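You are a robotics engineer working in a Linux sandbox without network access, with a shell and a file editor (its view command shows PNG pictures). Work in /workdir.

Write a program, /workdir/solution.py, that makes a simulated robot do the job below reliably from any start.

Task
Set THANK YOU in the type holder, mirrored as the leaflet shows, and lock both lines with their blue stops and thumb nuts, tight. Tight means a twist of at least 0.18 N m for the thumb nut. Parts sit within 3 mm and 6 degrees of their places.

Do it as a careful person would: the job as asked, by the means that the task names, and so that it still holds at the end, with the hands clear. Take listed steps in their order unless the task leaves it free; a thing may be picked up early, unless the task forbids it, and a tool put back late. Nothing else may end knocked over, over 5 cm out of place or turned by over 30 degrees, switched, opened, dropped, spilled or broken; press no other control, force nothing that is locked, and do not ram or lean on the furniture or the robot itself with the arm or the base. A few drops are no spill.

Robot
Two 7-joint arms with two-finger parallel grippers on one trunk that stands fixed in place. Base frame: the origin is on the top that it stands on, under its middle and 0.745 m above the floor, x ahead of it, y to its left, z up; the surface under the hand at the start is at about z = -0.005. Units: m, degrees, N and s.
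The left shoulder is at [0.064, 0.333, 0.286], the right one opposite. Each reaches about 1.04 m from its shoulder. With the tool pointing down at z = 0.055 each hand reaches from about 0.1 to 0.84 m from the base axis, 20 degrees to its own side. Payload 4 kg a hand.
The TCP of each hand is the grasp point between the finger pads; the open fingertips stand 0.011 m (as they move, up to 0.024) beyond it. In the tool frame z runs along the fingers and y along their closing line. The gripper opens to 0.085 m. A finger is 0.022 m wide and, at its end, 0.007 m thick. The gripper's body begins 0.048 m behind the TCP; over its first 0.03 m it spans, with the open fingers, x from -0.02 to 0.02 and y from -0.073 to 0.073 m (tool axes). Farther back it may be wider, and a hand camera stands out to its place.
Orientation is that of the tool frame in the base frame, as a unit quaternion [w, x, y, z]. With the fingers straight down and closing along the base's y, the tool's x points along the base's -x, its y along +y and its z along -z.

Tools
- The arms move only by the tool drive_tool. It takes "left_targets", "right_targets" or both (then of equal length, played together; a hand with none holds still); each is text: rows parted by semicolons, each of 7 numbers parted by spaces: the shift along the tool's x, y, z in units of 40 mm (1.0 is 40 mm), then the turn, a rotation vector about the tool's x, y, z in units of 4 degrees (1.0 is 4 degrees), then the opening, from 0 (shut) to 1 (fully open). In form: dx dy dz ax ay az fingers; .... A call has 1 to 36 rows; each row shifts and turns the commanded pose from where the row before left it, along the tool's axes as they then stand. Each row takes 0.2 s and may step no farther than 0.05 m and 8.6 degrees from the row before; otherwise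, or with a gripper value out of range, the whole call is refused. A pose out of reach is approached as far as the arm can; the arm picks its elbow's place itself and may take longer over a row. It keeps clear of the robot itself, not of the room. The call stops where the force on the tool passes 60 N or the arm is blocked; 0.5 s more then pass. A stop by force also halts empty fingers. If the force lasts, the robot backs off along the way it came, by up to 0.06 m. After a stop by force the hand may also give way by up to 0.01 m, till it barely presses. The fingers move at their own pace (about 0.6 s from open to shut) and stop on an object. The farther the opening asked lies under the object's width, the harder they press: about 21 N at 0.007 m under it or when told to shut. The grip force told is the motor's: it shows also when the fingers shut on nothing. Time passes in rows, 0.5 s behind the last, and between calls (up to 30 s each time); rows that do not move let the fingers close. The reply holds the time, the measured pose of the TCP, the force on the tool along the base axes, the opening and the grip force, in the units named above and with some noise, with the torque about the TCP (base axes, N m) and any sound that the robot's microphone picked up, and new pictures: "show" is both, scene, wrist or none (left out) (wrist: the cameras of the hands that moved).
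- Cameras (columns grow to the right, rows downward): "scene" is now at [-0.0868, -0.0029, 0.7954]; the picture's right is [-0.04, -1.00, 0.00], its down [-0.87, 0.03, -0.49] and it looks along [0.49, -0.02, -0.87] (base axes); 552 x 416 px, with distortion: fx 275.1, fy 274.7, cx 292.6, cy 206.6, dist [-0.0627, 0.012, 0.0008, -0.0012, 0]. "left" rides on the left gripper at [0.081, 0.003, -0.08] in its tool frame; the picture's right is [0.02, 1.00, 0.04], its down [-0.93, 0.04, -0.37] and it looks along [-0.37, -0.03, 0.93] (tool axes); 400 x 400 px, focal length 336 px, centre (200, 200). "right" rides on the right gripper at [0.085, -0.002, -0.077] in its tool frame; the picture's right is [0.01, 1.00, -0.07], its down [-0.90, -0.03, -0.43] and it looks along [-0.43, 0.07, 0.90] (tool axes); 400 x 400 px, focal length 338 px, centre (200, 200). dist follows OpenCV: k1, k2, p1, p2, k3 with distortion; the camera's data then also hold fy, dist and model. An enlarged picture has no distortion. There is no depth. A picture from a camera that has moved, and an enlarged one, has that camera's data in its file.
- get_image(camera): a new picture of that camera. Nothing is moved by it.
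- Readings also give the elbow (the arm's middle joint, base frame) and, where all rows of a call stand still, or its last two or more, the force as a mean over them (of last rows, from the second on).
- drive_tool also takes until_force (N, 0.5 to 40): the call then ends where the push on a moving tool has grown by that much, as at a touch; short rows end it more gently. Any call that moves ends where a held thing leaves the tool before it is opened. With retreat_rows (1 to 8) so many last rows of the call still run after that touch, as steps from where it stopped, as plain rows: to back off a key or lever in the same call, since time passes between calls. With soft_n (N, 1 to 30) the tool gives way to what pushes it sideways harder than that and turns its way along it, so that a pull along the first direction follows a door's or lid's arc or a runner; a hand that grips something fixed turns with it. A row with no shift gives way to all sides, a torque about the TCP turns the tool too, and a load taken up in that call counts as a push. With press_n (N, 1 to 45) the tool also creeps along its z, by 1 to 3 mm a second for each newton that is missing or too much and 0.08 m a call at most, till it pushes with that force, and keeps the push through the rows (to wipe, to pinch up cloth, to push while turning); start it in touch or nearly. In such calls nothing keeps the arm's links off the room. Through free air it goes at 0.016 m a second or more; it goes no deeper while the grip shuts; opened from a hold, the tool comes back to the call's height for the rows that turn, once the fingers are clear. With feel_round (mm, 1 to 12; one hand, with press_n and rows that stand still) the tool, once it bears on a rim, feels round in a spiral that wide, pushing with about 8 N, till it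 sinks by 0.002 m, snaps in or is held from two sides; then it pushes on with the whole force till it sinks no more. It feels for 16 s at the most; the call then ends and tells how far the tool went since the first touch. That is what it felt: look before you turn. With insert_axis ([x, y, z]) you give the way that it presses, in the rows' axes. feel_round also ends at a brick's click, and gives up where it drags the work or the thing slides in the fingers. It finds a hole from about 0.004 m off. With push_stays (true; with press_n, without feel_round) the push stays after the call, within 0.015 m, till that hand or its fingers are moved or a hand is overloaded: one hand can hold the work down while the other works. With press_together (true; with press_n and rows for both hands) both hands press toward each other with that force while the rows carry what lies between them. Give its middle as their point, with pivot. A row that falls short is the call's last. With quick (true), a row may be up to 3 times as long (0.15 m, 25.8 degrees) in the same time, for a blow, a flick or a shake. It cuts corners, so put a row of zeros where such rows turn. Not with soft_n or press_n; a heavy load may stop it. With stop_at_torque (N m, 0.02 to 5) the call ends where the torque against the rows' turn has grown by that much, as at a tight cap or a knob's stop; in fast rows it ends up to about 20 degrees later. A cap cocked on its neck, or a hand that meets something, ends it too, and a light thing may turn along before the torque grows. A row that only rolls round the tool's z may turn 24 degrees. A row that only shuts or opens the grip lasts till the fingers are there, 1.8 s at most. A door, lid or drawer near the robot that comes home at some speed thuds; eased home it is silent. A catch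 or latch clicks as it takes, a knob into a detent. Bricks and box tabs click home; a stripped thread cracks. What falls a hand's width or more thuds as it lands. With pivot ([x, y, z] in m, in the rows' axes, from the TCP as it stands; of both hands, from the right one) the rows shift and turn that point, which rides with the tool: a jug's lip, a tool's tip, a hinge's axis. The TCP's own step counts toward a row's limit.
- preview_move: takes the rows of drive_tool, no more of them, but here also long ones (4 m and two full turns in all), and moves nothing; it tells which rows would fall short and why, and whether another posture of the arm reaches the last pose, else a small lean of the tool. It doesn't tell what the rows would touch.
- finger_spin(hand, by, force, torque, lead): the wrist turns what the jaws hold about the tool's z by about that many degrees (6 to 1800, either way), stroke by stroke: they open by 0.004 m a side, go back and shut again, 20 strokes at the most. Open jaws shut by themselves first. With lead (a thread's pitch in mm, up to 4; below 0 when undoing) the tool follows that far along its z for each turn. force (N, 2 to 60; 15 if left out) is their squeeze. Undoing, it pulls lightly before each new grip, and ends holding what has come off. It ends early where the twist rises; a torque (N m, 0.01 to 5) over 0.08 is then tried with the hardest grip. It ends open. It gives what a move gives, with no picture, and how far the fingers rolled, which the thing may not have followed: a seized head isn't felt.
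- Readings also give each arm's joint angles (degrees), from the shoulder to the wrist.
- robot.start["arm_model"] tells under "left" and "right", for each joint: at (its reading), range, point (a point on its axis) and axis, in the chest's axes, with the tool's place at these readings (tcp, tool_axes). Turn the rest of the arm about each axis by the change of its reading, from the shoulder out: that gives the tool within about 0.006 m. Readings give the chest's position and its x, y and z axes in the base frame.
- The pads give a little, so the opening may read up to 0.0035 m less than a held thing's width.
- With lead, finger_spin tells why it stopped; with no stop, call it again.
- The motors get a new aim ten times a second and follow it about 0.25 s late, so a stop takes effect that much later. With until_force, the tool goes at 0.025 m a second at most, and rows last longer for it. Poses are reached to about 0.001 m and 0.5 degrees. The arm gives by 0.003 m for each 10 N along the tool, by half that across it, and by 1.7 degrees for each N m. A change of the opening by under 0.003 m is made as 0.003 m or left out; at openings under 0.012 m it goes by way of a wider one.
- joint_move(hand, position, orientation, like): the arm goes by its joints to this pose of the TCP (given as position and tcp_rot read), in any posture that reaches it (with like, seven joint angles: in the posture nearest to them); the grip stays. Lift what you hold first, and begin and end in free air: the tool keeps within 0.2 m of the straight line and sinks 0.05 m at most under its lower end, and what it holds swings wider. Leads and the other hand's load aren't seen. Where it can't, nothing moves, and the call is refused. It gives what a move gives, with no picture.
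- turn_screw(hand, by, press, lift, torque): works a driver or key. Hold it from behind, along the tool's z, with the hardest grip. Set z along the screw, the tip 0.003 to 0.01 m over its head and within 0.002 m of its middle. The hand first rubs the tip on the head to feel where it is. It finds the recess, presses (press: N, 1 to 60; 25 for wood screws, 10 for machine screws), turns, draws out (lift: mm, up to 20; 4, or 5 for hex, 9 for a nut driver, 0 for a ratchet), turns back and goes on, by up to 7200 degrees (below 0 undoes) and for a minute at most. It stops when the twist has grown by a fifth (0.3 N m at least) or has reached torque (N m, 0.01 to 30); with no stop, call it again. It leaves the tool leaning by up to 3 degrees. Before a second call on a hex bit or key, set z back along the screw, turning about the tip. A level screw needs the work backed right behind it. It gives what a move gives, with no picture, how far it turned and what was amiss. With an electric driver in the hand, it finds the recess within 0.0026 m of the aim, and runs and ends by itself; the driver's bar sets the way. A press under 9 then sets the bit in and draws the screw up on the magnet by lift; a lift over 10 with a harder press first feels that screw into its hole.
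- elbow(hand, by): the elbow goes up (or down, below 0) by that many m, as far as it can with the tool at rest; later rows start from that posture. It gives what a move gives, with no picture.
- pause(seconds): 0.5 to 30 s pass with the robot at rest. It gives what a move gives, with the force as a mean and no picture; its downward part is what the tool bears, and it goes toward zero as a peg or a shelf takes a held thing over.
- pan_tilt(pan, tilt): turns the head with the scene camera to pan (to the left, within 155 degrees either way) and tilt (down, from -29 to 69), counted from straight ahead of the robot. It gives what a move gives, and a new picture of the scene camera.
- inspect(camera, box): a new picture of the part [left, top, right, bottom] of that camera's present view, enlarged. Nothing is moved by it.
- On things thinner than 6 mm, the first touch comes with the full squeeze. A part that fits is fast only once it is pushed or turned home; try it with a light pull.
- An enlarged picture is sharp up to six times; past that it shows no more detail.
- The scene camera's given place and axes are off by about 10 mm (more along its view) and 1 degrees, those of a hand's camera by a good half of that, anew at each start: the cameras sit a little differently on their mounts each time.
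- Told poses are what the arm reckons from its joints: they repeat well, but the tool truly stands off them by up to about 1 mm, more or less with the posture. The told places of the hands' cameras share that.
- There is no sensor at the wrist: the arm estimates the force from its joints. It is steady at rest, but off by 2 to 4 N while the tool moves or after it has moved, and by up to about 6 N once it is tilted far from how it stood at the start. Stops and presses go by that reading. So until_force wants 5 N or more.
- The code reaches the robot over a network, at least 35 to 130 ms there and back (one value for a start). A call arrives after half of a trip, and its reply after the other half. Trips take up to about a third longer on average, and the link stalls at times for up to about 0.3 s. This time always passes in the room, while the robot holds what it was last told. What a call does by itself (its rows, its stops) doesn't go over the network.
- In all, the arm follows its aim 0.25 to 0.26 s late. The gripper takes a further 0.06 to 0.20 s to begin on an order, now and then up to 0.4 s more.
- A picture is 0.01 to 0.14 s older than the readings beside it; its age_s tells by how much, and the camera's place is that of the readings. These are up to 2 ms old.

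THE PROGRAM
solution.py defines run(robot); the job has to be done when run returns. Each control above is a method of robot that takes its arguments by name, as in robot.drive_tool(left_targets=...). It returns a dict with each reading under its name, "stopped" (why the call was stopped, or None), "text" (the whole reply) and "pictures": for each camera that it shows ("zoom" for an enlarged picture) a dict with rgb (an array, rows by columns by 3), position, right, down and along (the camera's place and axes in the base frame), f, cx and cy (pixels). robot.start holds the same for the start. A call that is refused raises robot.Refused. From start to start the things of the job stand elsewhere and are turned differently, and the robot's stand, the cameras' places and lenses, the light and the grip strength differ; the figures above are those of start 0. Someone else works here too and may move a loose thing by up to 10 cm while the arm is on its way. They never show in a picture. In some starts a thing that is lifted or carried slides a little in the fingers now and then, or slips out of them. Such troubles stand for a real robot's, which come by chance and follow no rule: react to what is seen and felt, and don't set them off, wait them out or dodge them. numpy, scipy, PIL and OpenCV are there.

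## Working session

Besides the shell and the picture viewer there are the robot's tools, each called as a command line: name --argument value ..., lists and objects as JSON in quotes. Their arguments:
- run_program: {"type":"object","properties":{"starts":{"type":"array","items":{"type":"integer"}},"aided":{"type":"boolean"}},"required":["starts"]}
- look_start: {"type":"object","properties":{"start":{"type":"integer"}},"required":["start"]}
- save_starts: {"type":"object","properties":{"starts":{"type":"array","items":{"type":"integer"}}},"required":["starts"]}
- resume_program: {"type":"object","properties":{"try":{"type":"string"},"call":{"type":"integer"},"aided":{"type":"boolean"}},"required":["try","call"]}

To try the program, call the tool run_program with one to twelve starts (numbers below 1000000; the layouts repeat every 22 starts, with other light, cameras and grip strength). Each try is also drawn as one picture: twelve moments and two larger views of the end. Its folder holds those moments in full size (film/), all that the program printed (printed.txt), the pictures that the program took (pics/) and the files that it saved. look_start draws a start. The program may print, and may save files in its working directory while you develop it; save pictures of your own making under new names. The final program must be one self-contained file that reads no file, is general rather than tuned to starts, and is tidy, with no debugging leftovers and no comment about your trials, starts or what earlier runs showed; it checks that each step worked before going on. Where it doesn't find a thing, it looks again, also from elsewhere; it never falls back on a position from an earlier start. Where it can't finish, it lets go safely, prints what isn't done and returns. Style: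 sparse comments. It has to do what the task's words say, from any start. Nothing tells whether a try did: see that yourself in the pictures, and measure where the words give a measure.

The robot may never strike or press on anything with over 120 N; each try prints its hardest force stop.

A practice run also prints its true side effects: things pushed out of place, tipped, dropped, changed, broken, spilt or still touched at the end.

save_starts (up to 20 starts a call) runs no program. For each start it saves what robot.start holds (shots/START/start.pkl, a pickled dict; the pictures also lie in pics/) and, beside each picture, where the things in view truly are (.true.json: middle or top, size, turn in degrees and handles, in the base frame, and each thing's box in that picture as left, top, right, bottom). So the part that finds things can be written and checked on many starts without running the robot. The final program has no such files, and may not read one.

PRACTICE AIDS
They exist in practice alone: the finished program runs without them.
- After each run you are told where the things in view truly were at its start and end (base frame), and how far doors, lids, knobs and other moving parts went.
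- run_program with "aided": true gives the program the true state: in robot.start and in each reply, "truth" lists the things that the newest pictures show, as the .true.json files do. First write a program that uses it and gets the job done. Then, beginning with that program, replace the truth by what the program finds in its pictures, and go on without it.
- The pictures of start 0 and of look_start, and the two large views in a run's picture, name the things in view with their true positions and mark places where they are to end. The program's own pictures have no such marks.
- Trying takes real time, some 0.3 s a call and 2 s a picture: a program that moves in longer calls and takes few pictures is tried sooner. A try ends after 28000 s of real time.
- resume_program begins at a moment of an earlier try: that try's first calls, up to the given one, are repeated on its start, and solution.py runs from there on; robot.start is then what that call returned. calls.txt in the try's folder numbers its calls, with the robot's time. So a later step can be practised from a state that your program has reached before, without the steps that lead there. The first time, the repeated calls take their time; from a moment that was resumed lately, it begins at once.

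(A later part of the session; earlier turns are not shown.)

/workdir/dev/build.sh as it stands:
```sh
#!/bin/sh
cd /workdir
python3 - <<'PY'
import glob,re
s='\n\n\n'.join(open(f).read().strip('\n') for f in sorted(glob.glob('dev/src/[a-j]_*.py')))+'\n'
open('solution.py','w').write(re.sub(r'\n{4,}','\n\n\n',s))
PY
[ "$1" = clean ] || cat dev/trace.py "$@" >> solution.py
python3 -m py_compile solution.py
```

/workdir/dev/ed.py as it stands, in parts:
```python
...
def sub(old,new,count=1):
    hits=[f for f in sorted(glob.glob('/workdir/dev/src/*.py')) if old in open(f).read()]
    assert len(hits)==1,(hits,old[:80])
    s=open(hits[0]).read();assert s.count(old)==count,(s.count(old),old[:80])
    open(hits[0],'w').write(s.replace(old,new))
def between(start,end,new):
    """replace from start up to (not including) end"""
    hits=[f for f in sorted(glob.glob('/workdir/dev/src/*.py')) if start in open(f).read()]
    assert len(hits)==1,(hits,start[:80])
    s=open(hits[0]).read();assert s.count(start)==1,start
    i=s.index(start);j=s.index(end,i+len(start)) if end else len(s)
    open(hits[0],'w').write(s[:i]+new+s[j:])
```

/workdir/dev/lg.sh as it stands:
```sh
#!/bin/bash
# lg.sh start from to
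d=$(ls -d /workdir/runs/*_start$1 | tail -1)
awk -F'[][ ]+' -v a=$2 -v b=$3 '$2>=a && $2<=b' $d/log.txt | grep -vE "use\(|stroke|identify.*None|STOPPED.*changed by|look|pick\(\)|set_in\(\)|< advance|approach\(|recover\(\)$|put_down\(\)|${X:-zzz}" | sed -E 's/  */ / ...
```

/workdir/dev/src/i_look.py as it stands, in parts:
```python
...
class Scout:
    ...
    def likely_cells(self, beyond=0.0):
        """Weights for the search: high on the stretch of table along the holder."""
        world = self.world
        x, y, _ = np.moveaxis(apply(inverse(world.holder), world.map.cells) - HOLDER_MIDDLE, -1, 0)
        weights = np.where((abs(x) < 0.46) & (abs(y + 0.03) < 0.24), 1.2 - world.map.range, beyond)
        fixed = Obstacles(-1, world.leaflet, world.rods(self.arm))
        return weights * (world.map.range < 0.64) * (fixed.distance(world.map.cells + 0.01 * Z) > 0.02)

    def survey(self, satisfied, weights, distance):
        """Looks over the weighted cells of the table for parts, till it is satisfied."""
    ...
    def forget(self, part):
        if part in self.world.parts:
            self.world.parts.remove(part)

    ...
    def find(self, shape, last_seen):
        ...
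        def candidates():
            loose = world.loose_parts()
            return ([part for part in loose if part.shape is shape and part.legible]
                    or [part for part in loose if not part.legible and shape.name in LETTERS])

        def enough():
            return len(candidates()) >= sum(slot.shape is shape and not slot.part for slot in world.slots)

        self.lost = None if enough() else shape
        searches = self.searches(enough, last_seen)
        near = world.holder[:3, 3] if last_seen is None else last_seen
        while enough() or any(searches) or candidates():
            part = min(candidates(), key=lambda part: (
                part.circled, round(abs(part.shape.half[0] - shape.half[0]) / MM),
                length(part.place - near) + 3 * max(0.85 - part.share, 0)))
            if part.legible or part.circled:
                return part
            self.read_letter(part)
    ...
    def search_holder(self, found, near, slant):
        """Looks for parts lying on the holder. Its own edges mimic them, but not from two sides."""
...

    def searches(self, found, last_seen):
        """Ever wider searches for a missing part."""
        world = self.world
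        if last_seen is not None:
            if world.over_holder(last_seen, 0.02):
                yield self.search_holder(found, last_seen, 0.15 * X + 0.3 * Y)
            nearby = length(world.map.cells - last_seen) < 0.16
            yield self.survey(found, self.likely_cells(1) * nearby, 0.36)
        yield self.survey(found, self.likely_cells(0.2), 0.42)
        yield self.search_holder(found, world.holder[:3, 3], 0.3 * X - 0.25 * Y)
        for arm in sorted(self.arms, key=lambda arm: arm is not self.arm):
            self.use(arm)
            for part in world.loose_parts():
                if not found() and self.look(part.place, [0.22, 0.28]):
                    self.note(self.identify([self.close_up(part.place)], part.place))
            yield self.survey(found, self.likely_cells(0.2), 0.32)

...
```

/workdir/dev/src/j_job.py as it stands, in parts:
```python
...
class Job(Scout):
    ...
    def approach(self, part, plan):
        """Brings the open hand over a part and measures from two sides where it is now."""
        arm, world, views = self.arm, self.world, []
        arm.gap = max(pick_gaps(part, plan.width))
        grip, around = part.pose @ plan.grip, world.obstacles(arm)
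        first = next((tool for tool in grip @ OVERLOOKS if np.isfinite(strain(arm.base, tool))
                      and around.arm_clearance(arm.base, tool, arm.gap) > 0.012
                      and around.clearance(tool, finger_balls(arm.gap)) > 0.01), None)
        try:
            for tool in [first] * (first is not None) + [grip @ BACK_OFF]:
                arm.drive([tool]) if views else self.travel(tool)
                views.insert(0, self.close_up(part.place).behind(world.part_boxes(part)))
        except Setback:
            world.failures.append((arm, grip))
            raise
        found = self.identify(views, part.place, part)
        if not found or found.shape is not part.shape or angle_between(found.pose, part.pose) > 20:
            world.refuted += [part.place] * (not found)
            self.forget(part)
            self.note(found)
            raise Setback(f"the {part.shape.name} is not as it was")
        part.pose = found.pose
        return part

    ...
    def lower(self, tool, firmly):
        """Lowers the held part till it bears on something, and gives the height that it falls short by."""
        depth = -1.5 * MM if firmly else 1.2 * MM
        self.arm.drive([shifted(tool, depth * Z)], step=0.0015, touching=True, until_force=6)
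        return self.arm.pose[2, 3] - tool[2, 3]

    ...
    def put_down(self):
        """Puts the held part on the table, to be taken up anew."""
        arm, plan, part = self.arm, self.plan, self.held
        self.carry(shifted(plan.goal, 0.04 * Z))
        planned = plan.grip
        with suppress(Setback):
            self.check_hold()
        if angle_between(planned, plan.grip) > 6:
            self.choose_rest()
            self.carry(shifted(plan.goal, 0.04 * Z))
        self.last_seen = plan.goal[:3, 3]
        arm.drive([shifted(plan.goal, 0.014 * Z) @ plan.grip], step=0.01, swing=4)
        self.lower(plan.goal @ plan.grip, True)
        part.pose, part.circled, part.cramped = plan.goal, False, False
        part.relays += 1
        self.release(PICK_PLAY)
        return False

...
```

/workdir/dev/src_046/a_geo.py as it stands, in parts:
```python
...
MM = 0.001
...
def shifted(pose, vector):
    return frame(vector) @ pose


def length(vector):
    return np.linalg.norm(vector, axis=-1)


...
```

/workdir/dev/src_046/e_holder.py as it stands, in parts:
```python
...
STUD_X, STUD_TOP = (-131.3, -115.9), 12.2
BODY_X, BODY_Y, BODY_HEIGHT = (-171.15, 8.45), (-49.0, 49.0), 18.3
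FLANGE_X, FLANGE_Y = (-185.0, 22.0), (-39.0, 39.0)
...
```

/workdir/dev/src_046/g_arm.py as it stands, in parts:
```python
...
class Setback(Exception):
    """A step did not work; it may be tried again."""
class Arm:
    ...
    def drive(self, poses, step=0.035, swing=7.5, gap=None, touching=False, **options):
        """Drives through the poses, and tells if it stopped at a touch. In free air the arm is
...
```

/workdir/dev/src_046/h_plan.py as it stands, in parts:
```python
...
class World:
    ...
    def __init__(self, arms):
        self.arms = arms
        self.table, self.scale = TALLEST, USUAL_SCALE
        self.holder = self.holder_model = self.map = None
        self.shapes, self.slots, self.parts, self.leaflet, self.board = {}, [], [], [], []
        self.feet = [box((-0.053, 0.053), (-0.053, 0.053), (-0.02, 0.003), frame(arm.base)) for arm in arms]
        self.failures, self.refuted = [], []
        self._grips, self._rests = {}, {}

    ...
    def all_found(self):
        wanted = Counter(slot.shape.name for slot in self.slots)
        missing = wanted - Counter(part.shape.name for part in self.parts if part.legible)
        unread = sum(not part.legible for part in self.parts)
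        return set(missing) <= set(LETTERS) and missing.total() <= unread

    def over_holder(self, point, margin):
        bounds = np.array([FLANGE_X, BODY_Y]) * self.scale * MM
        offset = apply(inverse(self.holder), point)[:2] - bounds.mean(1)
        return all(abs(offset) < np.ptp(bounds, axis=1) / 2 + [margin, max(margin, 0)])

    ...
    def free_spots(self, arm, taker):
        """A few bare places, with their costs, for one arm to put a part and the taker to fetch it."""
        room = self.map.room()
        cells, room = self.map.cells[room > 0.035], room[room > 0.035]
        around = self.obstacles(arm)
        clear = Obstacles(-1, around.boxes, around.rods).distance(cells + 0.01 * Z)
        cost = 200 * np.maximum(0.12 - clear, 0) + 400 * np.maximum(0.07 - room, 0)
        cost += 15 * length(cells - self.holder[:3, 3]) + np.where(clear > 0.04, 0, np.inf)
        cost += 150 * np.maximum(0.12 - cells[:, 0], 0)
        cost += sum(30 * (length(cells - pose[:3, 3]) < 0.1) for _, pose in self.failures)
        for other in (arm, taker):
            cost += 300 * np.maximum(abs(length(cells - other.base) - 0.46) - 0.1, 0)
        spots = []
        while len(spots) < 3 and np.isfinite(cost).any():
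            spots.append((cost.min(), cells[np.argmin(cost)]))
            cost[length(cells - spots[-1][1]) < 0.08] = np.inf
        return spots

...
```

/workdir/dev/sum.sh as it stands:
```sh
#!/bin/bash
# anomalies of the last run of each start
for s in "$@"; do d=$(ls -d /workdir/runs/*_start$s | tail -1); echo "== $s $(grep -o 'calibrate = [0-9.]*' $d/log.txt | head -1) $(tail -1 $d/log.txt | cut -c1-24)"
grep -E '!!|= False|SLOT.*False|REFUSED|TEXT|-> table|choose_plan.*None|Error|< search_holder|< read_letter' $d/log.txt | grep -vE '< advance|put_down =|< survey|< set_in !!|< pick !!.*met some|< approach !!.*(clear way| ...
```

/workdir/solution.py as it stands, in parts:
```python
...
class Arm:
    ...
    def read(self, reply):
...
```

```bash
cd /workdir && cat > dev/e.py <<'EOF'
from ed import *
sub("(-49.0, 49.0), 18.3", "(-49.0, 49.0), 19.0")
sub("""        def enough():
            return len(candidates()) >= sum(slot.shape is shape and not slot.part for slot in world.slots)

        self.lost = None if enough() else shape
        searches = self.searches(enough, last_seen)
        near = world.holder[:3, 3] if last_seen is None else last_seen
""", """        def enough():
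            return len(candidates()) >= sum(slot.shape is shape and not slot.part for slot in world.slots)

        def accounted_for():
            return enough() and (candidates()[0].legible or world.all_found())

        self.lost = None if accounted_for() else shape
        if last_seen is not None:
            self.search_near(accounted_for, last_seen)
        searches = self.searches(enough)
        near = world.holder[:3, 3] if last_seen is None else last_seen
""")
between("    def searches(self, found, last_seen):", "        yield self.survey(found, self.likely_cells(0.2), 0.42)", '''    def search_near(self, found, place):
        if self.world.over_holder(place, 0.02):
            self.search_holder(found, place, 0.15 * X + 0.3 * Y)
        if not found():
            self.survey(found, self.likely_cells(1) * (length(self.world.map.cells - place) < 0.16), 0.36)

    def searches(self, found):
        """Ever closer searches of the whole table for a missing part."""
        world = self.world
''')
sub("""            world.refuted += [part.place] * (not found)
            self.forget(part)
""", """            if not found:
                world.refuted.append(part.place)
                world.shunned.append(part.place)
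            self.forget(part)
""")
sub("""        self.failures, self.refuted = [], []
""", """        self.failures, self.refuted, self.shunned = [], [], []
""")
sub("""        cost += sum(30 * (length(cells - pose[:3, 3]) < 0.1) for _, pose in self.failures)
""", """        cost += sum(30 * (length(cells - pose[:3, 3]) < 0.1) for _, pose in self.failures)
        cost += sum(200 * (length(cells - place) < 0.05) for place in self.shunned)
""")
sub("""        arm.drive([shifted(plan.goal, 0.014 * Z) @ plan.grip], step=0.01, swing=4)
        self.lower(plan.goal @ plan.grip, True)
""", """        arm.drive([shifted(plan.goal, 0.028 * Z) @ plan.grip], step=0.01, swing=4)
        if all(self.lower(plan.goal @ plan.grip, True) > 9 * MM for _ in range(2)):
            self.world.shunned.append(plan.goal[:3, 3])
            raise Setback("something lies where the part was to be put")
""")
EOF
python3 dev/e.py; grep -n "def search_near" -A24 dev/src/i_look.py; cat dev/ed.py
```

```text
393:    def search_near(self, found, place):
394-        if self.world.over_holder(place, 0.02):
395-            self.search_holder(found, place, 0.15 * X + 0.3 * Y)
396-        if not found():
397-            self.survey(found, self.likely_cells(1) * (length(self.world.map.cells - place) < 0.16), 0.36)
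398-
399-    def searches(self, found):
400-        """Ever closer searches of the whole table for a missing part."""
401-        world = self.world
402-        yield self.survey(found, self.likely_cells(0.2), 0.42)
403-        yield self.search_holder(found, world.holder[:3, 3], 0.3 * X - 0.25 * Y)
404-        for arm in sorted(self.arms, key=lambda arm: arm is not self.arm):
405-            self.use(arm)
406-            for part in world.loose_parts():
407-                if not found() and self.look(part.place, [0.22, 0.28]):
408-                    self.note(self.identify([self.close_up(part.place)], part.place))
409-            yield self.survey(found, self.likely_cells(0.2), 0.32)
410-
411-    def holder_in(self, view):
412-        """The holder's pose as a close-up from the working arm shows it."""
413-        holder, model = self.arm.holder, self.world.holder_model
414-        fits = [model.fit([view], holder @ frame(shift * MM), [1.5, 1.5, 0.1, 0, 0, 0.1], (4, 3, 2))
415-                for shift in CUBE[1::3] * 1.2]
416-        best = max(fits, key=merit_of)
417-        return best.pose if best.share > 0.45 else holder
import glob
def sub(old,new,count=1):
    hits=[f for f in sorted(glob.glob('/workdir/dev/src/*.py')) if old in open(f).read()]
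    assert len(hits)==1,(hits,old[:80])
    s=open(hits[0]).read();assert s.count(old)==count,(s.count(old),old[:80])
    open(hits[0],'w').write(s.replace(old,new))
def between(start,end,new):
    """replace from start up to (not including) end"""
    hits=[f for f in sorted(glob.glob('/workdir/dev/src/*.py')) if start in open(f).read()]
    assert len(hits)==1,(hits,start[:80])
    s=open(hits[0]).read();assert s.count(start)==1,start
    i=s.index(start);j=s.index(end,i+len(start)) if end else len(s)
    open(hits[0],'w').write(s[:i]+new+s[j:])
```

```bash
cd /workdir && dev/build.sh && awk 'length>110' dev/src/*.py; N=8 dev/sum.sh 72 77 60 44 | grep -v "> table"
```

```text
== 72 calibrate = 0.9487 [ 916   2040s] cpu 420.1
[ 8] look([0.146 0.244 0.012], [0.48, 0.52], 0.04) = False 
[ 105] < pick !! the short is not between the fingers
[ 178] travel !! there is no clear way
[ 186] < recover = False 
[ 407] < read_letter = <U [159.5 414.2 12.3] yaw-121.6 tilt180 s0.99 m61 illegible> 
== 77 calibrate = 0.9621 [1061   2427s] cpu 488.8
[ 93] travel !! the right arm fell short
[ 285] < pick !! the held thing left the tool
[ 292] < read_letter = <N [ 294.3 -312. 1.9] yaw-166.8 tilt90 s0.87 m91> 
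[ 354] < recover = False 
[ 356] < set_in = False 
[ 388] travel !! the held thing left the tool
== 60 calibrate = 0.9099 [ 795   1732s] cpu 336.9
[ 122] check_hold() !! the short sits askew in the fingers
[ 150] < approach !! the long is not as it was
[ 377] < approach !! the stop is not as it was
== 44 calibrate = 0.9908 [ 656   1422s] cpu 327.6
[ 283] < pick !! the U is not between the fingers
[ 291] < approach !! the U is not as it was
```

run_program --starts '[116,45,46,47,48,49,52,53,54,56,58,63]'

```text
start 116: the program ran to its end; ended at 2155 s after 946 calls; force stops 0; side effects: none; picture: runs/048_start116/film.png
truly, at the start (base frame, m): letter t type middle [0.264, 0.387, 0.005], turned -84.0 degrees; letter h type middle [0.073, 0.607, 0.005], turned -67.0 degrees; letter a type middle [0.024, 0.544, 0.005], turned -83.0 degrees; letter k type middle [0.314, 0.314, 0.005], turned 16.0 degrees; letter y type middle [0.308, 0.408, 0.005], turned 80.0 degrees; letter o type middle [0.292, 0.591, 0.005], turned -58.0 degrees; short spacing block middle [0.251, 0.181, 0.003], turned -116.0 degrees; end stop middle [0.221, -0.146, 0.003], turned 111.0 degrees; long spacing block middle [0.097, 0.101, 0.003], turned 47.0 degrees; end stop middle [0.067, 0.195, 0.003], turned 166.0 degrees; thumb nut middle [0.313, 0.019, -0.001], turned -28.0 degrees; thumb nut middle [0.212, 0.096, -0.001], turned 99.0 degrees; type board middle [0.167, 0.498, -0.003], turned 95.0 degrees
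truly, at the end (base frame, m): letter t type middle [0.119, 0.309, 0.016], turned 95.0 degrees; letter h type middle [0.12, 0.294, 0.016], turned -85.0 degrees; letter a type middle [0.121, 0.277, 0.016], turned 95.0 degrees; letter n type middle [0.123, 0.26, 0.016], turned -85.0 degrees; letter k type middle [0.124, 0.243, 0.016], turned 95.0 degrees; letter y type middle [0.166, 0.296, 0.016], turned 95.0 degrees; letter o type middle [0.168, 0.279, 0.016], turned 95.0 degrees; letter u type middle [0.169, 0.262, 0.016], turned 95.0 degrees; end stop middle [0.171, 0.231, 0.014], turned 94.0 degrees; long spacing block middle [0.164, 0.317, 0.014], turned -85.0 degrees; end stop middle [0.126, 0.212, 0.014], turned 95.0 degrees; thumb nut middle [0.172, 0.219, 0.018], turned 53.0 degrees; thumb nut middle [0.127, 0.201, 0.018], turned 97.0 degrees
THANK YOU is set and both lines are locked.

start 45: the program ran to its end; ended at 1575 s after 743 calls; force stops 0; side effects: none; picture: runs/048_start45/film.png
truly, at the start (base frame, m): letter h type middle [0.524, -0.72, 0.005], turned -179.0 degrees; letter a type middle [0.342, -0.686, 0.014], turned -130.0 degrees; letter n type middle [0.377, -0.644, 0.014], turned 49.0 degrees; letter k type middle [0.252, -0.594, 0.014], turned 113.0 degrees; letter y type middle [0.366, -0.491, 0.005], turned 7.0 degrees; letter o type middle [0.39, -0.399, 0.005], turned 110.0 degrees; letter u type middle [0.441, -0.527, 0.005], turned 17.0 degrees; short spacing block middle [0.119, -0.196, 0.003], turned -101.0 degrees; end stop middle [0.331, -0.276, 0.003], turned 73.0 degrees; thumb nut middle [0.232, -0.249, 0.0], turned 47.0 degrees; leaflet middle [0.395, -0.14, 0.126], turned -49.0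 degrees; type board middle [0.306, -0.639, -0.001], turned -18.0 degrees
truly, at the end (base frame, m): letter t type middle [0.321, -0.421, 0.017], turned -48.0 degrees; letter h type middle [0.311, -0.41, 0.017], turned 132.0 degrees; letter a type middle [0.3, -0.397, 0.017], turned -48.0 degrees; letter n type middle [0.289, -0.385, 0.017], turned 132.0 degrees; letter k type middle [0.278, -0.373, 0.017], turned -48.0 degrees; letter y type middle [0.276, -0.439, 0.017], turned -48.0 degrees; letter o type middle [0.265, -0.426, 0.017], turned 132.0 degrees; letter u type middle [0.254, -0.414, 0.017], turned -48.0 degrees; short spacing block middle [0.328, -0.43, 0.015], turned 132.0 degrees; end stop middle [0.233, -0.391, 0.015], turned -48.0 degrees; long spacing block middle [0.29, -0.454, 0.015], turned 132.0 degrees; end stop middle [0.257, -0.35, 0.015], turned -48.0 degrees; thumb nut middle [0.226, -0.383, 0.019], turned -3.0 degrees; thumb nut middle [0.25, -0.342, 0.019], turned 33.0 degrees; type board middle [0.306, -0.639, -0.001], turned -18.0 degrees
THANK YOU is set and both lines are locked.

start 46: the program ran to its end; ended at 1726 s after 805 calls; force stops 0; side effects: none; picture: runs/048_start46/film.png
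truly, at the start (base frame, m): letter t type middle [0.478, -0.625, 0.012], turned -6.0 degrees; letter h type middle [0.44, -0.433, 0.001], turned 158.0 degrees; letter a type middle [0.233, -0.521, 0.004], turned 144.0 degrees; letter n type middle [0.529, -0.434, 0.004], turned -30.0 degrees; letter k type middle [0.331, -0.477, 0.004], turned 170.0 degrees; letter y type middle [0.572, -0.415, 0.004], turned 47.0 degrees; letter o type middle [0.452, -0.356, 0.004], turned -142.0 degrees; letter u type middle [0.559, -0.702, 0.004], turned -109.0 degrees; short spacing block middle [0.348, -0.267, 0.002], turned 26.0 degrees; end stop middle [0.254, -0.42, 0.002], turned -159.0 degrees; long spacing block middle [0.469, -0.304, 0.002], turned 43.0 degrees; end stop middle [0.01, -0.162, 0.002], turned 171.0 degrees; thumb nut middle [0.281, -0.228, -0.001], turned 77.0 degrees; leaflet middle [0.563, -0.188, 0.123], turned -48.0 degrees; type board middle [0.496, -0.575, -0.003], turned -52.0 degrees
truly, at the end (base frame, m): letter t type middle [0.399, -0.382, 0.016], turned -44.0 degrees; letter h type middle [0.387, -0.371, 0.016], turned 136.0 degrees; letter a type middle [0.375, -0.358, 0.016], turned -44.0 degrees; letter n type middle [0.362, -0.346, 0.016], turned -44.0 degrees; letter k type middle [0.35, -0.334, 0.016], turned -44.0 degrees; letter y type middle [0.352, -0.404, 0.016], turned -44.0 degrees; letter o type middle [0.34, -0.391, 0.016], turned 136.0 degrees; letter u type middle [0.327, -0.379, 0.016], turned -44.0 degrees; end stop middle [0.326, -0.31, 0.014], turned -45.0 degrees; long spacing block middle [0.368, -0.42, 0.014], turned -44.0 degrees; end stop middle [0.303, -0.356, 0.014], turned -45.0 degrees; thumb nut middle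 [0.318, -0.302, 0.019], turned -35.0 degrees; thumb nut middle [0.295, -0.348, 0.019], turned 93.0 degrees; type board middle [0.496, -0.575, -0.003], turned -52.0 degrees; leaflet middle [-0.21, 0.53, 0.123], turned -44.0 degrees
THANK YOU is set and both lines are locked.

start 47: the program ran to its end; ended at 1494 s after 693 calls; force stops 0; side effects: none; picture: runs/048_start47/film.png
truly, at the start (base frame, m): letter t type middle [0.283, -0.558, 0.007], turned -127.0 degrees; letter h type middle [0.542, -0.598, 0.015], turned -28.0 degrees; letter a type middle [0.341, -0.506, 0.007], turned -82.0 degrees; letter n type middle [0.3, -0.481, 0.007], turned 180.0 degrees; letter k type middle [0.642, -0.434, 0.007], turned 97.0 degrees; letter y type middle [0.549, -0.39, 0.007], turned 66.0 degrees; letter o type middle [0.593, -0.493, 0.007], turned -46.0 degrees; letter u type middle [0.492, -0.49, 0.007], turned -114.0 degrees; end stop middle [0.25, -0.513, 0.005], turned -79.0 degrees; long spacing block middle [0.276, -0.401, 0.005], turned -105.0 degrees; end stop middle [0.397, -0.269, 0.005], turned -29.0 degrees; thumb nut middle [0.402, -0.531, 0.002], turned -38.0 degrees; thumb nut middle [0.272, -0.228, 0.002], turned -14.0 degrees; leaflet middle [0.567, -0.191, 0.127], turned -36.0 degrees; type board middle [0.549, -0.637, 0.0], turned -27.0 degrees
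truly, at the end (base frame, m): letter a type middle [0.435, -0.399, 0.018], turned -39.0 degrees; letter n type middle [0.422, -0.388, 0.018], turned 141.0 degrees; letter k type middle [0.41, -0.378, 0.018], turned -39.0 degrees; letter o type middle [0.406, -0.432, 0.018], turned -39.0 degrees; letter u type middle [0.393, -0.422, 0.018], turned -39.0 degrees; end stop middle [0.369, -0.402, 0.016], turned -38.0 degrees; end stop middle [0.386, -0.358, 0.016], turned -39.0 degrees; thumb nut middle [0.378, -0.352, 0.021], turned -156.0 degrees; thumb nut middle [0.361, -0.396, 0.021], turned -126.0 degrees; type board middle [0.549, -0.637, 0.0], turned -27.0 degrees
THANK YOU is set and both lines are locked.

start 48: the program ran to its end; ended at 1689 s after 762 calls; force stops 0; side effects: none; picture: runs/048_start48/film.png
truly, at the start (base frame, m): letter t type middle [0.625, -0.579, 0.005], turned 163.0 degrees; letter h type middle [0.378, -0.541, 0.002], turned -143.0 degrees; letter a type middle [0.33, -0.597, 0.005], turned -107.0 degrees; letter n type middle [0.373, -0.272, 0.005], turned -96.0 degrees; letter k type middle [0.401, -0.666, 0.005], turned -177.0 degrees; letter y type middle [0.551, -0.464, 0.005], turned -46.0 degrees; letter o type middle [0.584, -0.662, 0.005], turned -176.0 degrees; letter u type middle [0.441, -0.447, 0.014], turned 14.0 degrees; short spacing block middle [0.203, -0.41, 0.003], turned 174.0 degrees; end stop middle [0.279, -0.531, 0.003], turned 180.0 degrees; long spacing block middle [0.251, -0.43, 0.003], turned -94.0 degrees; end stop middle [0.179, -0.148, 0.003], turned 102.0 degrees; thumb nut middle [0.168, -0.358, 0.0], turned 124.0 degrees; thumb nut middle [0.219, -0.241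, 0.0], turned 64.0 degrees; leaflet middle [0.507, -0.165, 0.135], turned -37.0 degrees; type board middle [0.461, -0.512, -0.002], turned -46.0 degrees
truly, at the end (base frame, m): letter t type middle [0.38, -0.375, 0.017], turned -43.0 degrees; letter h type middle [0.369, -0.364, 0.017], turned -43.0 degrees; letter a type middle [0.356, -0.352, 0.017], turned -43.0 degrees; letter n type middle [0.342, -0.34, 0.017], turned -43.0 degrees; letter k type middle [0.33, -0.328, 0.017], turned -43.0 degrees; letter y type middle [0.334, -0.399, 0.017], turned -43.0 degrees; letter o type middle [0.321, -0.386, 0.017], turned 137.0 degrees; letter u type middle [0.308, -0.374, 0.017], turned -43.0 degrees; short spacing block middle [0.39, -0.383, 0.015], turned 137.0 degrees; end stop middle [0.306, -0.305, 0.015], turned -43.0 degrees; long spacing block middle [0.351, -0.414, 0.015], turned -43.0 degrees; end stop middle [0.284, -0.352, 0.015], turned -44.0 degrees; thumb nut middle [0.298, -0.297, 0.02], turned -167.0 degrees; thumb nut middle [0.276, -0.344, 0.02], turned 149.0 degrees
THANK YOU is set and both lines are locked.

start 49: the program ran to its end; ended at 1701 s after 780 calls; force stops 0; side effects: none; picture: runs/048_start49/film.png
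truly, at the start (base frame, m): letter t type middle [0.417, -0.579, 0.017], turned 148.0 degrees; letter h type middle [0.315, -0.606, 0.009], turned -91.0 degrees; letter n type middle [0.311, -0.214, 0.009], turned 158.0 degrees; letter k type middle [0.248, -0.479, 0.009], turned 44.0 degrees; letter y type middle [0.499, -0.469, 0.009], turned -73.0 degrees; letter o type middle [0.416, -0.307, 0.009], turned 150.0 degrees; letter u type middle [0.236, -0.572, 0.009], turned -56.0 degrees; short spacing block middle [0.243, -0.158, 0.007], turned -104.0 degrees; end stop middle [0.213, -0.415, 0.007], turned -176.0 degrees; long spacing block middle [0.172, -0.19, 0.007], turned 9.0 degrees; end stop middle [0.169, -0.451, 0.007], turned 143.0 degrees; thumb nut middle [0.402, -0.353, 0.004], turned -98.0 degrees; thumb nut middle [0.083, -0.208, 0.004], turned 41.0 degrees; leaflet middle [0.479, -0.171, 0.133], turned -50.0 degrees; type board middle [0.395, -0.535, 0.002], turned -66.0 degrees
truly, at the end (base frame, m): letter t type middle [0.331, -0.335, 0.021], turned -48.0 degrees; letter h type middle [0.32, -0.324, 0.021], turned -48.0 degrees; letter a type middle [0.309, -0.311, 0.021], turned -48.0 degrees; letter n type middle [0.297, -0.298, 0.021], turned 132.0 degrees; letter k type middle [0.286, -0.286, 0.021], turned -48.0 degrees; letter y type middle [0.284, -0.354, 0.021], turned -48.0 degrees; letter o type middle [0.272, -0.341, 0.021], turned 132.0 degrees; letter u type middle [0.26, -0.328, 0.021], turned -48.0 degrees; short spacing block middle [0.338, -0.344, 0.019], turned 132.0 degrees; end stop middle [0.265, -0.262, 0.019], turned -49.0 degrees; long spacing block middle [0.299, -0.37, 0.019], turned -48.0 degrees; end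 stop middle [0.239, -0.304, 0.019], turned -48.0 degrees; thumb nut middle [0.257, -0.253, 0.023], turned -92.0 degrees; thumb nut middle [0.232, -0.296, 0.023], turned -83.0 degrees; leaflet middle [0.479, -0.171, 0.133], turned -50.0 degrees
THANK YOU is set and both lines are locked.

start 52: the program ran to its end; ended at 1287 s after 592 calls; force stops 0; side effects: none; picture: runs/048_start52/film.png
truly, at the start (base frame, m): letter t type middle [0.71, 0.248, 0.003], turned -17.0 degrees; letter h type middle [0.796, 0.244, 0.003], turned 103.0 degrees; letter a type middle [0.738, 0.285, 0.003], turned 43.0 degrees; letter n type middle [0.434, 0.06, 0.003], turned 108.0 degrees; letter k type middle [0.543, 0.424, 0.011], turned 41.0 degrees; letter y type middle [0.75, 0.499, 0.003], turned 62.0 degrees; letter o type middle [0.569, 0.166, 0.003], turned 174.0 degrees; letter u type middle [0.604, 0.395, 0.011], turned 15.0 degrees; short spacing block middle [0.34, 0.003, 0.0], turned -88.0 degrees; end stop middle [0.424, -0.069, 0.0], turned 144.0 degrees; long spacing block middle [0.292, 0.155, 0.0], turned 120.0 degrees; end stop middle [0.507, 0.009, 0.0], turned -167.0 degrees; thumb nut middle [0.32, 0.231, -0.003], turned -122.0 degrees; thumb nut middle [0.509, 0.129, -0.003], turned 83.0 degrees; leaflet middle [0.328, 0.442, 0.115], turned 53.0 degrees
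truly, at the end (base frame, m): letter t type middle [0.47, 0.277, 0.015], turned 42.0 degrees; letter h type middle [0.458, 0.266, 0.015], turned -138.0 degrees; letter a type middle [0.444, 0.255, 0.015], turned 42.0 degrees; letter n type middle [0.431, 0.242, 0.015], turned -138.0 degrees; letter k type middle [0.418, 0.231, 0.015], turned 42.0 degrees; letter y type middle [0.489, 0.229, 0.015], turned 42.0 degrees; letter o type middle [0.476, 0.216, 0.015], turned -138.0 degrees; letter u type middle [0.462, 0.204, 0.015], turned 42.0 degrees; end stop middle [0.438, 0.183, 0.013], turned 42.0 degrees; long spacing block middle [0.506, 0.244, 0.013], turned -138.0 degrees; end stop middle [0.393, 0.209, 0.013], turned 41.0 degrees; thumb nut middle [0.429, 0.174, 0.017], turned -71.0 degrees; thumb nut middle [0.384, 0.201, 0.017], turned -137.0 degrees; leaflet middle [0.328, 0.442, 0.115], turned 53.0 degrees; type board middle [0.63, 0.388, -0.005], turned 4.0 degrees
THANK YOU is set and both lines are locked.

start 53: the program ran to its end; ended at 1505 s after 705 calls; force stops 0; side effects: none; picture: runs/048_start53/film.png
truly, at the start (base frame, m): letter t type middle [0.454, -0.627, 0.01], turned 3.0 degrees; letter h type middle [0.518, -0.52, 0.018], turned -106.0 degrees; letter a type middle [0.382, -0.599, 0.01], turned 85.0 degrees; letter n type middle [0.706, -0.384, 0.01], turned 37.0 degrees; letter k type middle [0.606, -0.41, 0.01], turned -156.0 degrees; letter y type middle [0.437, -0.311, 0.01], turned -75.0 degrees; letter o type middle [0.623, -0.726, 0.01], turned -75.0 degrees; letter u type middle [0.561, -0.328, 0.01], turned 99.0 degrees; short spacing block middle [0.295, -0.556, 0.008], turned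 85.0 degrees; end stop middle [0.207, -0.358, 0.008], turned 33.0 degrees; long spacing block middle [0.269, -0.305, 0.008], turned 6.0 degrees; end stop middle [0.358, -0.491, 0.008], turned -127.0 degrees; thumb nut middle [0.256, -0.379, 0.005], turned -41.0 degrees; thumb nut middle [0.207, -0.282, 0.005], turned -22.0 degrees; leaflet middle [0.537, -0.14, 0.121], turned -37.0 degrees; type board middle [0.567, -0.539, 0.002], turned -29.0 degrees
truly, at the end (base frame, m): letter a type middle [0.442, -0.384, 0.023], turned -39.0 degrees; letter n type middle [0.428, -0.373, 0.023], turned -39.0 degrees; letter k type middle [0.416, -0.362, 0.023], turned -39.0 degrees; letter y type middle [0.424, -0.432, 0.023], turned -39.0 degrees; letter o type middle [0.41, -0.42, 0.023], turned -39.0 degrees; letter u type middle [0.396, -0.409, 0.023], turned -39.0 degrees; end stop middle [0.371, -0.388, 0.02], turned -39.0 degrees; long spacing block middle [0.441, -0.446, 0.02], turned -39.0 degrees; end stop middle [0.39, -0.341, 0.02], turned -40.0 degrees; thumb nut middle [0.362, -0.381, 0.025], turned -54.0 degrees; thumb nut middle [0.381, -0.334, 0.025], turned -70.0 degrees
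THANK YOU is set and both lines are locked.

start 54: the program ran to its end; ended at 1739 s after 787 calls; force stops 0; side effects: none; picture: runs/048_start54/film.png
truly, at the start (base frame, m): letter t type middle [0.647, 0.532, 0.019], turned -53.0 degrees; letter h type middle [0.712, 0.476, 0.011], turned 100.0 degrees; letter a type middle [0.507, 0.202, 0.011], turned -174.0 degrees; letter n type middle [0.376, 0.21, 0.011], turned 176.0 degrees; letter k type middle [0.491, 0.307, 0.011], turned -26.0 degrees; letter y type middle [0.515, 0.711, 0.011], turned -24.0 degrees; letter o type middle [0.525, 0.346, 0.011], turned 157.0 degrees; letter u type middle [0.466, 0.263, 0.011], turned 49.0 degrees; short spacing block middle [0.285, 0.276, 0.009], turned 90.0 degrees; end stop middle [0.326, 0.185, 0.009], turned 114.0 degrees; long spacing block middle [0.376, 0.051, 0.009], turned 59.0 degrees; end stop middle [0.129, 0.155, 0.009], turned -143.0 degrees; thumb nut middle [0.422, 0.129, 0.005], turned 38.0 degrees; thumb nut middle [0.229, 0.09, 0.005], turned -147.0 degrees; leaflet middle [0.21, 0.566, 0.124], turned 62.0 degrees; type board middle [0.584, 0.527, 0.003], turned 39.0 degrees
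truly, at the end (base frame, m): letter t type middle [0.428, 0.431, 0.023], turned 49.0 degrees; letter h type middle [0.417, 0.419, 0.023], turned -131.0 degrees; letter a type middle [0.405, 0.405, 0.023], turned 49.0 degrees; letter n type middle [0.394, 0.391, 0.023], turned -131.0 degrees; letter k type middle [0.382, 0.379, 0.023], turned 49.0 degrees; letter y type middle [0.453, 0.385, 0.023], turned 48.0 degrees; letter o type middle [0.441, 0.371, 0.023], turned -132.0 degrees; letter u type middle [0.429, 0.357, 0.023], turned 48.0 degrees; end stop middle [0.36, 0.354, 0.021], turned 48.0 degrees; long spacing block middle [0.468, 0.402, 0.021], turned -131.0 degrees; end stop middle [0.408, 0.333, 0.021], turned 48.0 degrees; thumb nut middle [0.352, 0.345, 0.026], turned -120.0 degrees; thumb nut middle [0.4, 0.324, 0.026], turned 62.0 degrees; leaflet middle [0.21, 0.566, 0.124], turned 62.0 degrees; type board middle [0.584, 0.527, 0.003], turned 39.0 degrees
THANK YOU is set and both lines are locked.

start 56: the program ran to its end; ended at 1515 s after 693 calls; force stops 0; side effects: none; picture: runs/048_start56/film.png
truly, at the start (base frame, m): letter t type middle [0.508, -0.422, 0.008], turned 98.0 degrees; letter h type middle [0.358, -0.66, 0.008], turned 99.0 degrees; letter a type middle [0.586, -0.4, 0.008], turned -67.0 degrees; letter n type middle [0.178, -0.347, 0.008], turned -69.0 degrees; letter k type middle [0.639, -0.638, 0.008], turned -124.0 degrees; letter y type middle [0.244, -0.528, 0.008], turned 10.0 degrees; letter o type middle [0.527, -0.464, 0.008], turned 2.0 degrees; letter u type middle [0.676, -0.668, 0.008], turned 128.0 degrees; short spacing block middle [0.289, -0.196, 0.006], turned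 85.0 degrees; end stop middle [0.418, -0.304, 0.006], turned -63.0 degrees; long spacing block middle [0.282, -0.438, 0.006], turned 51.0 degrees; end stop middle [0.179, -0.235, 0.006], turned 103.0 degrees; thumb nut middle [0.264, -0.271, 0.002], turned -136.0 degrees; thumb nut middle [0.332, -0.492, 0.002], turned 151.0 degrees; leaflet middle [0.489, -0.131, 0.125], turned -46.0 degrees; type board middle [0.485, -0.622, 0.0], turned -49.0 degrees
truly, at the end (base frame, m): letter t type middle [0.405, -0.413, 0.019], turned -49.0 degrees; letter h type middle [0.394, -0.402, 0.019], turned 131.0 degrees; letter a type middle [0.383, -0.389, 0.019], turned -49.0 degrees; letter n type middle [0.372, -0.376, 0.019], turned 131.0 degrees; letter k type middle [0.362, -0.365, 0.019], turned -49.0 degrees; letter y type middle [0.359, -0.431, 0.019], turned -49.0 degrees; letter o type middle [0.348, -0.418, 0.019], turned -49.0 degrees; letter u type middle [0.337, -0.405, 0.019], turned -49.0 degrees; short spacing block middle [0.412, -0.422, 0.017], turned -49.0 degrees; end stop middle [0.341, -0.34, 0.017], turned -49.0 degrees; long spacing block middle [0.373, -0.446, 0.017], turned -49.0 degrees; end stop middle [0.317, -0.382, 0.017], turned -49.0 degrees; thumb nut middle [0.334, -0.333, 0.021], turned -166.0 degrees; thumb nut middle [0.309, -0.374, 0.021], turned -52.0 degrees; type board middle [0.485, -0.622, 0.0], turned -49.0 degrees
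THANK YOU is set and both lines are locked.

start 58: the program ran to its end; ended at 1550 s after 683 calls; force stops 0; side effects: none; picture: runs/048_start58/film.png
truly, at the start (base frame, m): letter t type middle [0.646, 0.422, 0.001], turned -156.0 degrees; letter h type middle [0.757, 0.321, 0.01], turned -76.0 degrees; letter n type middle [0.429, -0.015, 0.001], turned 137.0 degrees; letter k type middle [0.598, 0.111, 0.001], turned -121.0 degrees; letter y type middle [0.728, 0.21, 0.001], turned -58.0 degrees; letter o type middle [0.671, 0.126, 0.001], turned -123.0 degrees; letter u type middle [0.564, 0.035, 0.001], turned -100.0 degrees; end stop middle [0.492, 0.056, -0.001], turned -97.0 degrees; long spacing block middle [0.317, -0.037, -0.001], turned 145.0 degrees; end stop middle [0.445, -0.084, -0.001], turned 178.0 degrees; thumb nut middle [0.501, 0.263, -0.004], turned 124.0 degrees; thumb nut middle [0.231, -0.013, -0.004], turned -21.0 degrees; leaflet middle [0.351, 0.421, 0.115], turned 28.0 degrees; type board middle [0.68, 0.291, -0.006], turned 36.0 degrees
truly, at the end (base frame, m): letter t type middle [0.512, 0.218, 0.013], turned 39.0 degrees; letter h type middle [0.5, 0.209, 0.013], turned 39.0 degrees; letter a type middle [0.487, 0.198, 0.013], turned 39.0 degrees; letter n type middle [0.474, 0.187, 0.013], turned -141.0 degrees; letter k type middle [0.462, 0.177, 0.013], turned 39.0 degrees; letter y type middle [0.528, 0.172, 0.013], turned 39.0 degrees; letter o type middle [0.514, 0.162, 0.013], turned -141.0 degrees; letter u type middle [0.501, 0.151, 0.013], turned 39.0 degrees; short spacing block middle [0.521, 0.225, 0.011], turned -141.0 degrees; end stop middle [0.438, 0.158, 0.011],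 turned 39.0 degrees; long spacing block middle [0.544, 0.185, 0.011], turned -141.0 degrees; end stop middle [0.477, 0.131, 0.011], turned 38.0 degrees; thumb nut middle [0.429, 0.151, 0.015], turned -80.0 degrees; thumb nut middle [0.469, 0.125, 0.015], turned -87.0 degrees; leaflet middle [0.351, 0.421, 0.115], turned 28.0 degrees
THANK YOU is set and both lines are locked.

start 63: the program ran to its end; ended at 1676 s after 784 calls; force stops 0; side effects: none; picture: runs/048_start63/film.png
truly, at the start (base frame, m): letter h type middle [0.297, -0.484, 0.005], turned 36.0 degrees; letter a type middle [0.283, -0.435, 0.005], turned -29.0 degrees; letter n type middle [0.464, -0.522, 0.012], turned -133.0 degrees; letter k type middle [0.531, -0.444, 0.005], turned 134.0 degrees; letter o type middle [0.459, -0.411, 0.005], turned -146.0 degrees; letter u type middle [0.573, -0.626, 0.005], turned -16.0 degrees; short spacing block middle [0.221, -0.224, 0.003], turned -21.0 degrees; end stop middle [0.227, -0.45, 0.003], turned -156.0 degrees; long spacing block middle [0.272, -0.189, 0.003], turned -138.0 degrees; end stop middle [0.337, -0.205, 0.003], turned 44.0 degrees; thumb nut middle [0.459, -0.346, -0.001], turned -123.0 degrees; thumb nut middle [0.205, -0.284, -0.001], turned 178.0 degrees; leaflet middle [0.517, -0.154, 0.13], turned -43.0 degrees; type board middle [0.471, -0.561, -0.002], turned -45.0 degrees
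truly, at the end (base frame, m): letter t type middle [0.382, -0.388, 0.016], turned -50.0 degrees; letter h type middle [0.372, -0.377, 0.016], turned -50.0 degrees; letter a type middle [0.362, -0.365, 0.016], turned -50.0 degrees; letter n type middle [0.351, -0.352, 0.016], turned 130.0 degrees; letter k type middle [0.342, -0.34, 0.016], turned -50.0 degrees; letter y type middle [0.337, -0.405, 0.016], turned -50.0 degrees; letter o type middle [0.326, -0.392, 0.016], turned 130.0 degrees; letter u type middle [0.316, -0.379, 0.016], turned -50.0 degrees; short spacing block middle [0.389, -0.397, 0.014], turned -50.0 degrees; end stop middle [0.322, -0.317, 0.014], turned -50.0 degrees; long spacing block middle [0.35, -0.42, 0.014], turned 130.0 degrees; end stop middle [0.297, -0.356, 0.014], turned -50.0 degrees; thumb nut middle [0.315, -0.309, 0.018], turned 152.0 degrees; thumb nut middle [0.29, -0.348, 0.018], turned 121.0 degrees; leaflet middle [0.517, -0.154, 0.13], turned -43.0 degrees
THANK YOU is set and both lines are locked.
```

```bash
cd /workdir; N=30 W=90 dev/sum.sh 116 45 46 47 48 49 52 53 54 56 58 63 | grep -vE "> table|> tabl|read_letter|choose_plan|SLOT|put_down !!|< use"; for s in 47 53; do tail -40 runs/048_start$s/log.txt | grep SLOT | sed -E 's/  */ /g; s/ spacing block//; s/ of line//; s/ view[0-9]*//; s/ dz.*//' | cut -d']' -f2- | cut -c10- | tr '\n' ';'; echo; done
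```

```text
== 116 calibrate = 0.9473 [ 946   2156s] cpu 501.6
[ 119] travel !! there is no clear way
[ 127] < recover = False 
[ 170] travel !! the held thing left the tool
[ 191] < search_holder = False 
[ 263] travel !! the held thing left the tool
== 45 calibrate = 0.9226 [ 743   1575s] cpu 205.6
[ 314] < pick !! the stop is not between the fingers
[ 321] < approach !! the stop is not as it was
== 46 calibrate = 0.9982 [ 805   1726s] cpu 265.9
== 47 calibrate = 0.9152 [ 693   1494s] cpu 228.4
[ 124] < approach !! the long is not as it was
== 48 calibrate = 0.9926 [ 762   1689s] cpu 297.4
[ 143] travel !! the held thing left the tool
[ 590] TEXT left hand out of reach, approached as far as the arm can: row 11 (row 11: join
[ 590] travel !! the left arm fell short
[ 593] TEXT left hand out of reach, approached as far as the arm can: row 3 (row 3: the ar
[ 593] travel !! the left arm fell short
[ 602] < recover = False 
== 49 calibrate = 0.9651 [ 780   1701s] cpu 267.8
[ 196] < pick !! the held thing left the tool
[ 355] < pick !! the held thing left the tool
== 52 calibrate = 1.003 [ 592   1287s] cpu 229.8
== 53 calibrate = 0.9932 [ 705   1505s] cpu 277.4
== 54 calibrate = 1.012 [ 787   1739s] cpu 296.2
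[ 237] < pick !! the Y is not between the fingers
[ 244] < approach !! the Y is not as it was
== 56 calibrate = 0.9409 [ 693   1515s] cpu 267.9
[ 349] < approach !! the stop is not as it was
[ 388] travel !! the left arm fell short
[ 388] < tighten !! the left arm fell short
== 58 calibrate = 0.9302 [ 683   1550s] cpu 393.9
[ 330] < approach !! the nut is not as it was
[ 348] < search_holder = False 
== 63 calibrate = 0.905 [ 784   1676s] cpu 245.5
[ 198] < pick !! the N is not between the fingers
[ 206] < approach !! the N is not as it was
 short 1 True [0.15 0.25]; long 2 True [0.24 0.52]; T 1 True [-0.13 0.17]; H 1 True [-0.24 -0.34]; A 1 True [-0.08 -0.25]; N 1 True [ 0.03 -0.33]; K 1 True [-0.45 -0.18]; Y 2 True [-0.2 0.03]; O 2 True [-0.34 0.12]; U 2 True [-0.4 -0.02]; stop 1 True [-0.59 -0.12]; stop 2 True [-0.01 0.02];
 short 1 True [-0.07 -0.29]; long 2 True [-0.25 -0.27]; T 1 True [-0.39 -0.01]; H 1 True [-0.09 -0.25]; A 1 True [-0.45 -0.11]; N 1 True [-0.37 -0.3 ]; K 1 True [-0.62 0.17]; Y 2 True [-0.59 -0.15]; O 2 True [-0.39 -0.24]; U 2 True [-0.52 -0.24]; stop 1 True [0.3 0.13]; stop 2 True [-0.14 0.15];
```

```bash
cd /workdir && for p in "47 124 135" "56 349 360" "58 330 370"; do set -- $p; N=60 W=130 X='travel\(' dev/lg.sh $1 $2 $3 | grep -E "find" | head -2; done; dev/build.sh clean && cp solution.py dev/final_049.py && rm -rf dev/src_049 && cp -r dev/src dev/src_049; wc -l solution.py; awk 'length>110' solution.py; python3 -m pyflakes solution.py 2>&1 | head; grep -n "#" solution.py | grep -v -- "-----" | cut -c1-150; grep -nE "open\(|print\(|pickle|truth|imwrite|time\." solution.py; sed -n 1,20p solution.py; python3 - <<'EOF'
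import ast,re
s=open('/workdir/solution.py').read(); t=ast.parse(s)
names=set()
for n in ast.walk(t):
    if isinstance(n,(ast.FunctionDef,ast.ClassDef)): names.add(n.name)
    if isinstance(n,ast.alias): names.add((n.asname or n.name))
    if isinstance(n,ast.Name) and isinstance(n.ctx,ast.Store): names.add(n.id)
    if isinstance(n,ast.Attribute) and isinstance(n.ctx,ast.Store): names.add(n.attr)
print('used once:',[n for n in names if len(re.findall(r'\b'+re.escape(n)+r'\b',s))<2])
EOF
```

```text
[ 125] find(long, [ 0.2758 -0.4023 0.005 ])
[ 129] < find = <long [ 247.6 -317.7 5. ] yaw71.8 tilt0 s0.99 m93> 
[ 350] find(stop, [ 0.1799 -0.2442 0.0082]) = <stop [ 179.5 -236.2 5.7] yaw102.9 tilt0 s0.98 m264> 
[ 331] find(nut, [ 0.5017 0.2632 -0.0037])
[ 351] < find = <nut [546. 311.8 -3.7] yaw-174.0 tilt0 s0.86 m75> 
2340 solution.py
python3.13: No module named pyflakes
465:        weights = 1 + (strokes[:, 0, 2] > place[2] + 2.5 * MM).astype(np.float32)  # upper edges show best
479:# Its frame lies on its top, between the channels' closed ends; x points away from the studs
480:# and y toward the first line. Sizes are nominal, in mm, and are scaled to what is seen.
599:# Sizes are nominal, in mm. A part's frame lies in its middle, with the holder's axes when set.
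606:# Width and clockwise outline of each letter; outlines that start at x = 0 are mirrored there.
792:    # One picture tells depth poorly; within that doubt, a short and mostly downward slide is likeliest.
916:    # The sheet is ruled into four by two panels under a title.
1960:TWIST = 0.22  # N m: the 0.18 that counts as tight, and a margin for the arm's reading
2278:        # The nut pushes the gripping hand toward its true axis.
2336:        print("THANK YOU is set and both lines are locked.")
2338:        print(f"Stopped because {reason}. Not done: {'; '.join(job.undone())}.")
"""Sets THANK YOU in the type holder and locks both lines with stops and thumb nuts."""

import copy
import itertools
from collections import Counter
from contextlib import suppress
from dataclasses import dataclass, replace

import cv2
import numpy as np
from scipy import ndimage
from scipy.optimize import least_squares
from scipy.spatial import KDTree
from scipy.spatial.transform import Rotation
from scipy.special import softmax

MM = 0.001
X, Y, Z = np.eye(3)
CUBE = np.array(list(itertools.product((-1, 0, 1), repeat=3)))

used once: ['__str__']
```

```bash
cd /workdir && cmp solution.py dev/final_049.py && echo "clean build in place" && tail -12 solution.py && ls runs | tail -3 && for s in 132 133 134 135 136 137 139 140 141 142 145 204; do ls -d runs/*_start$s shots/$s 2>/dev/null; done; echo checked
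```

```text
clean build in place
                if not slot.part or slot.shape.name == "nut" and not slot.tight] or ["nothing is set"]


def run(robot):
    job = Job(robot)
    try:
        job.work()
        print("THANK YOU is set and both lines are locked.")
    except Exception as reason:
        print(f"Stopped because {reason}. Not done: {'; '.join(job.undone())}.")
    finally:
        job.stand_clear()
048_start56
048_start58
048_start63
checked
```

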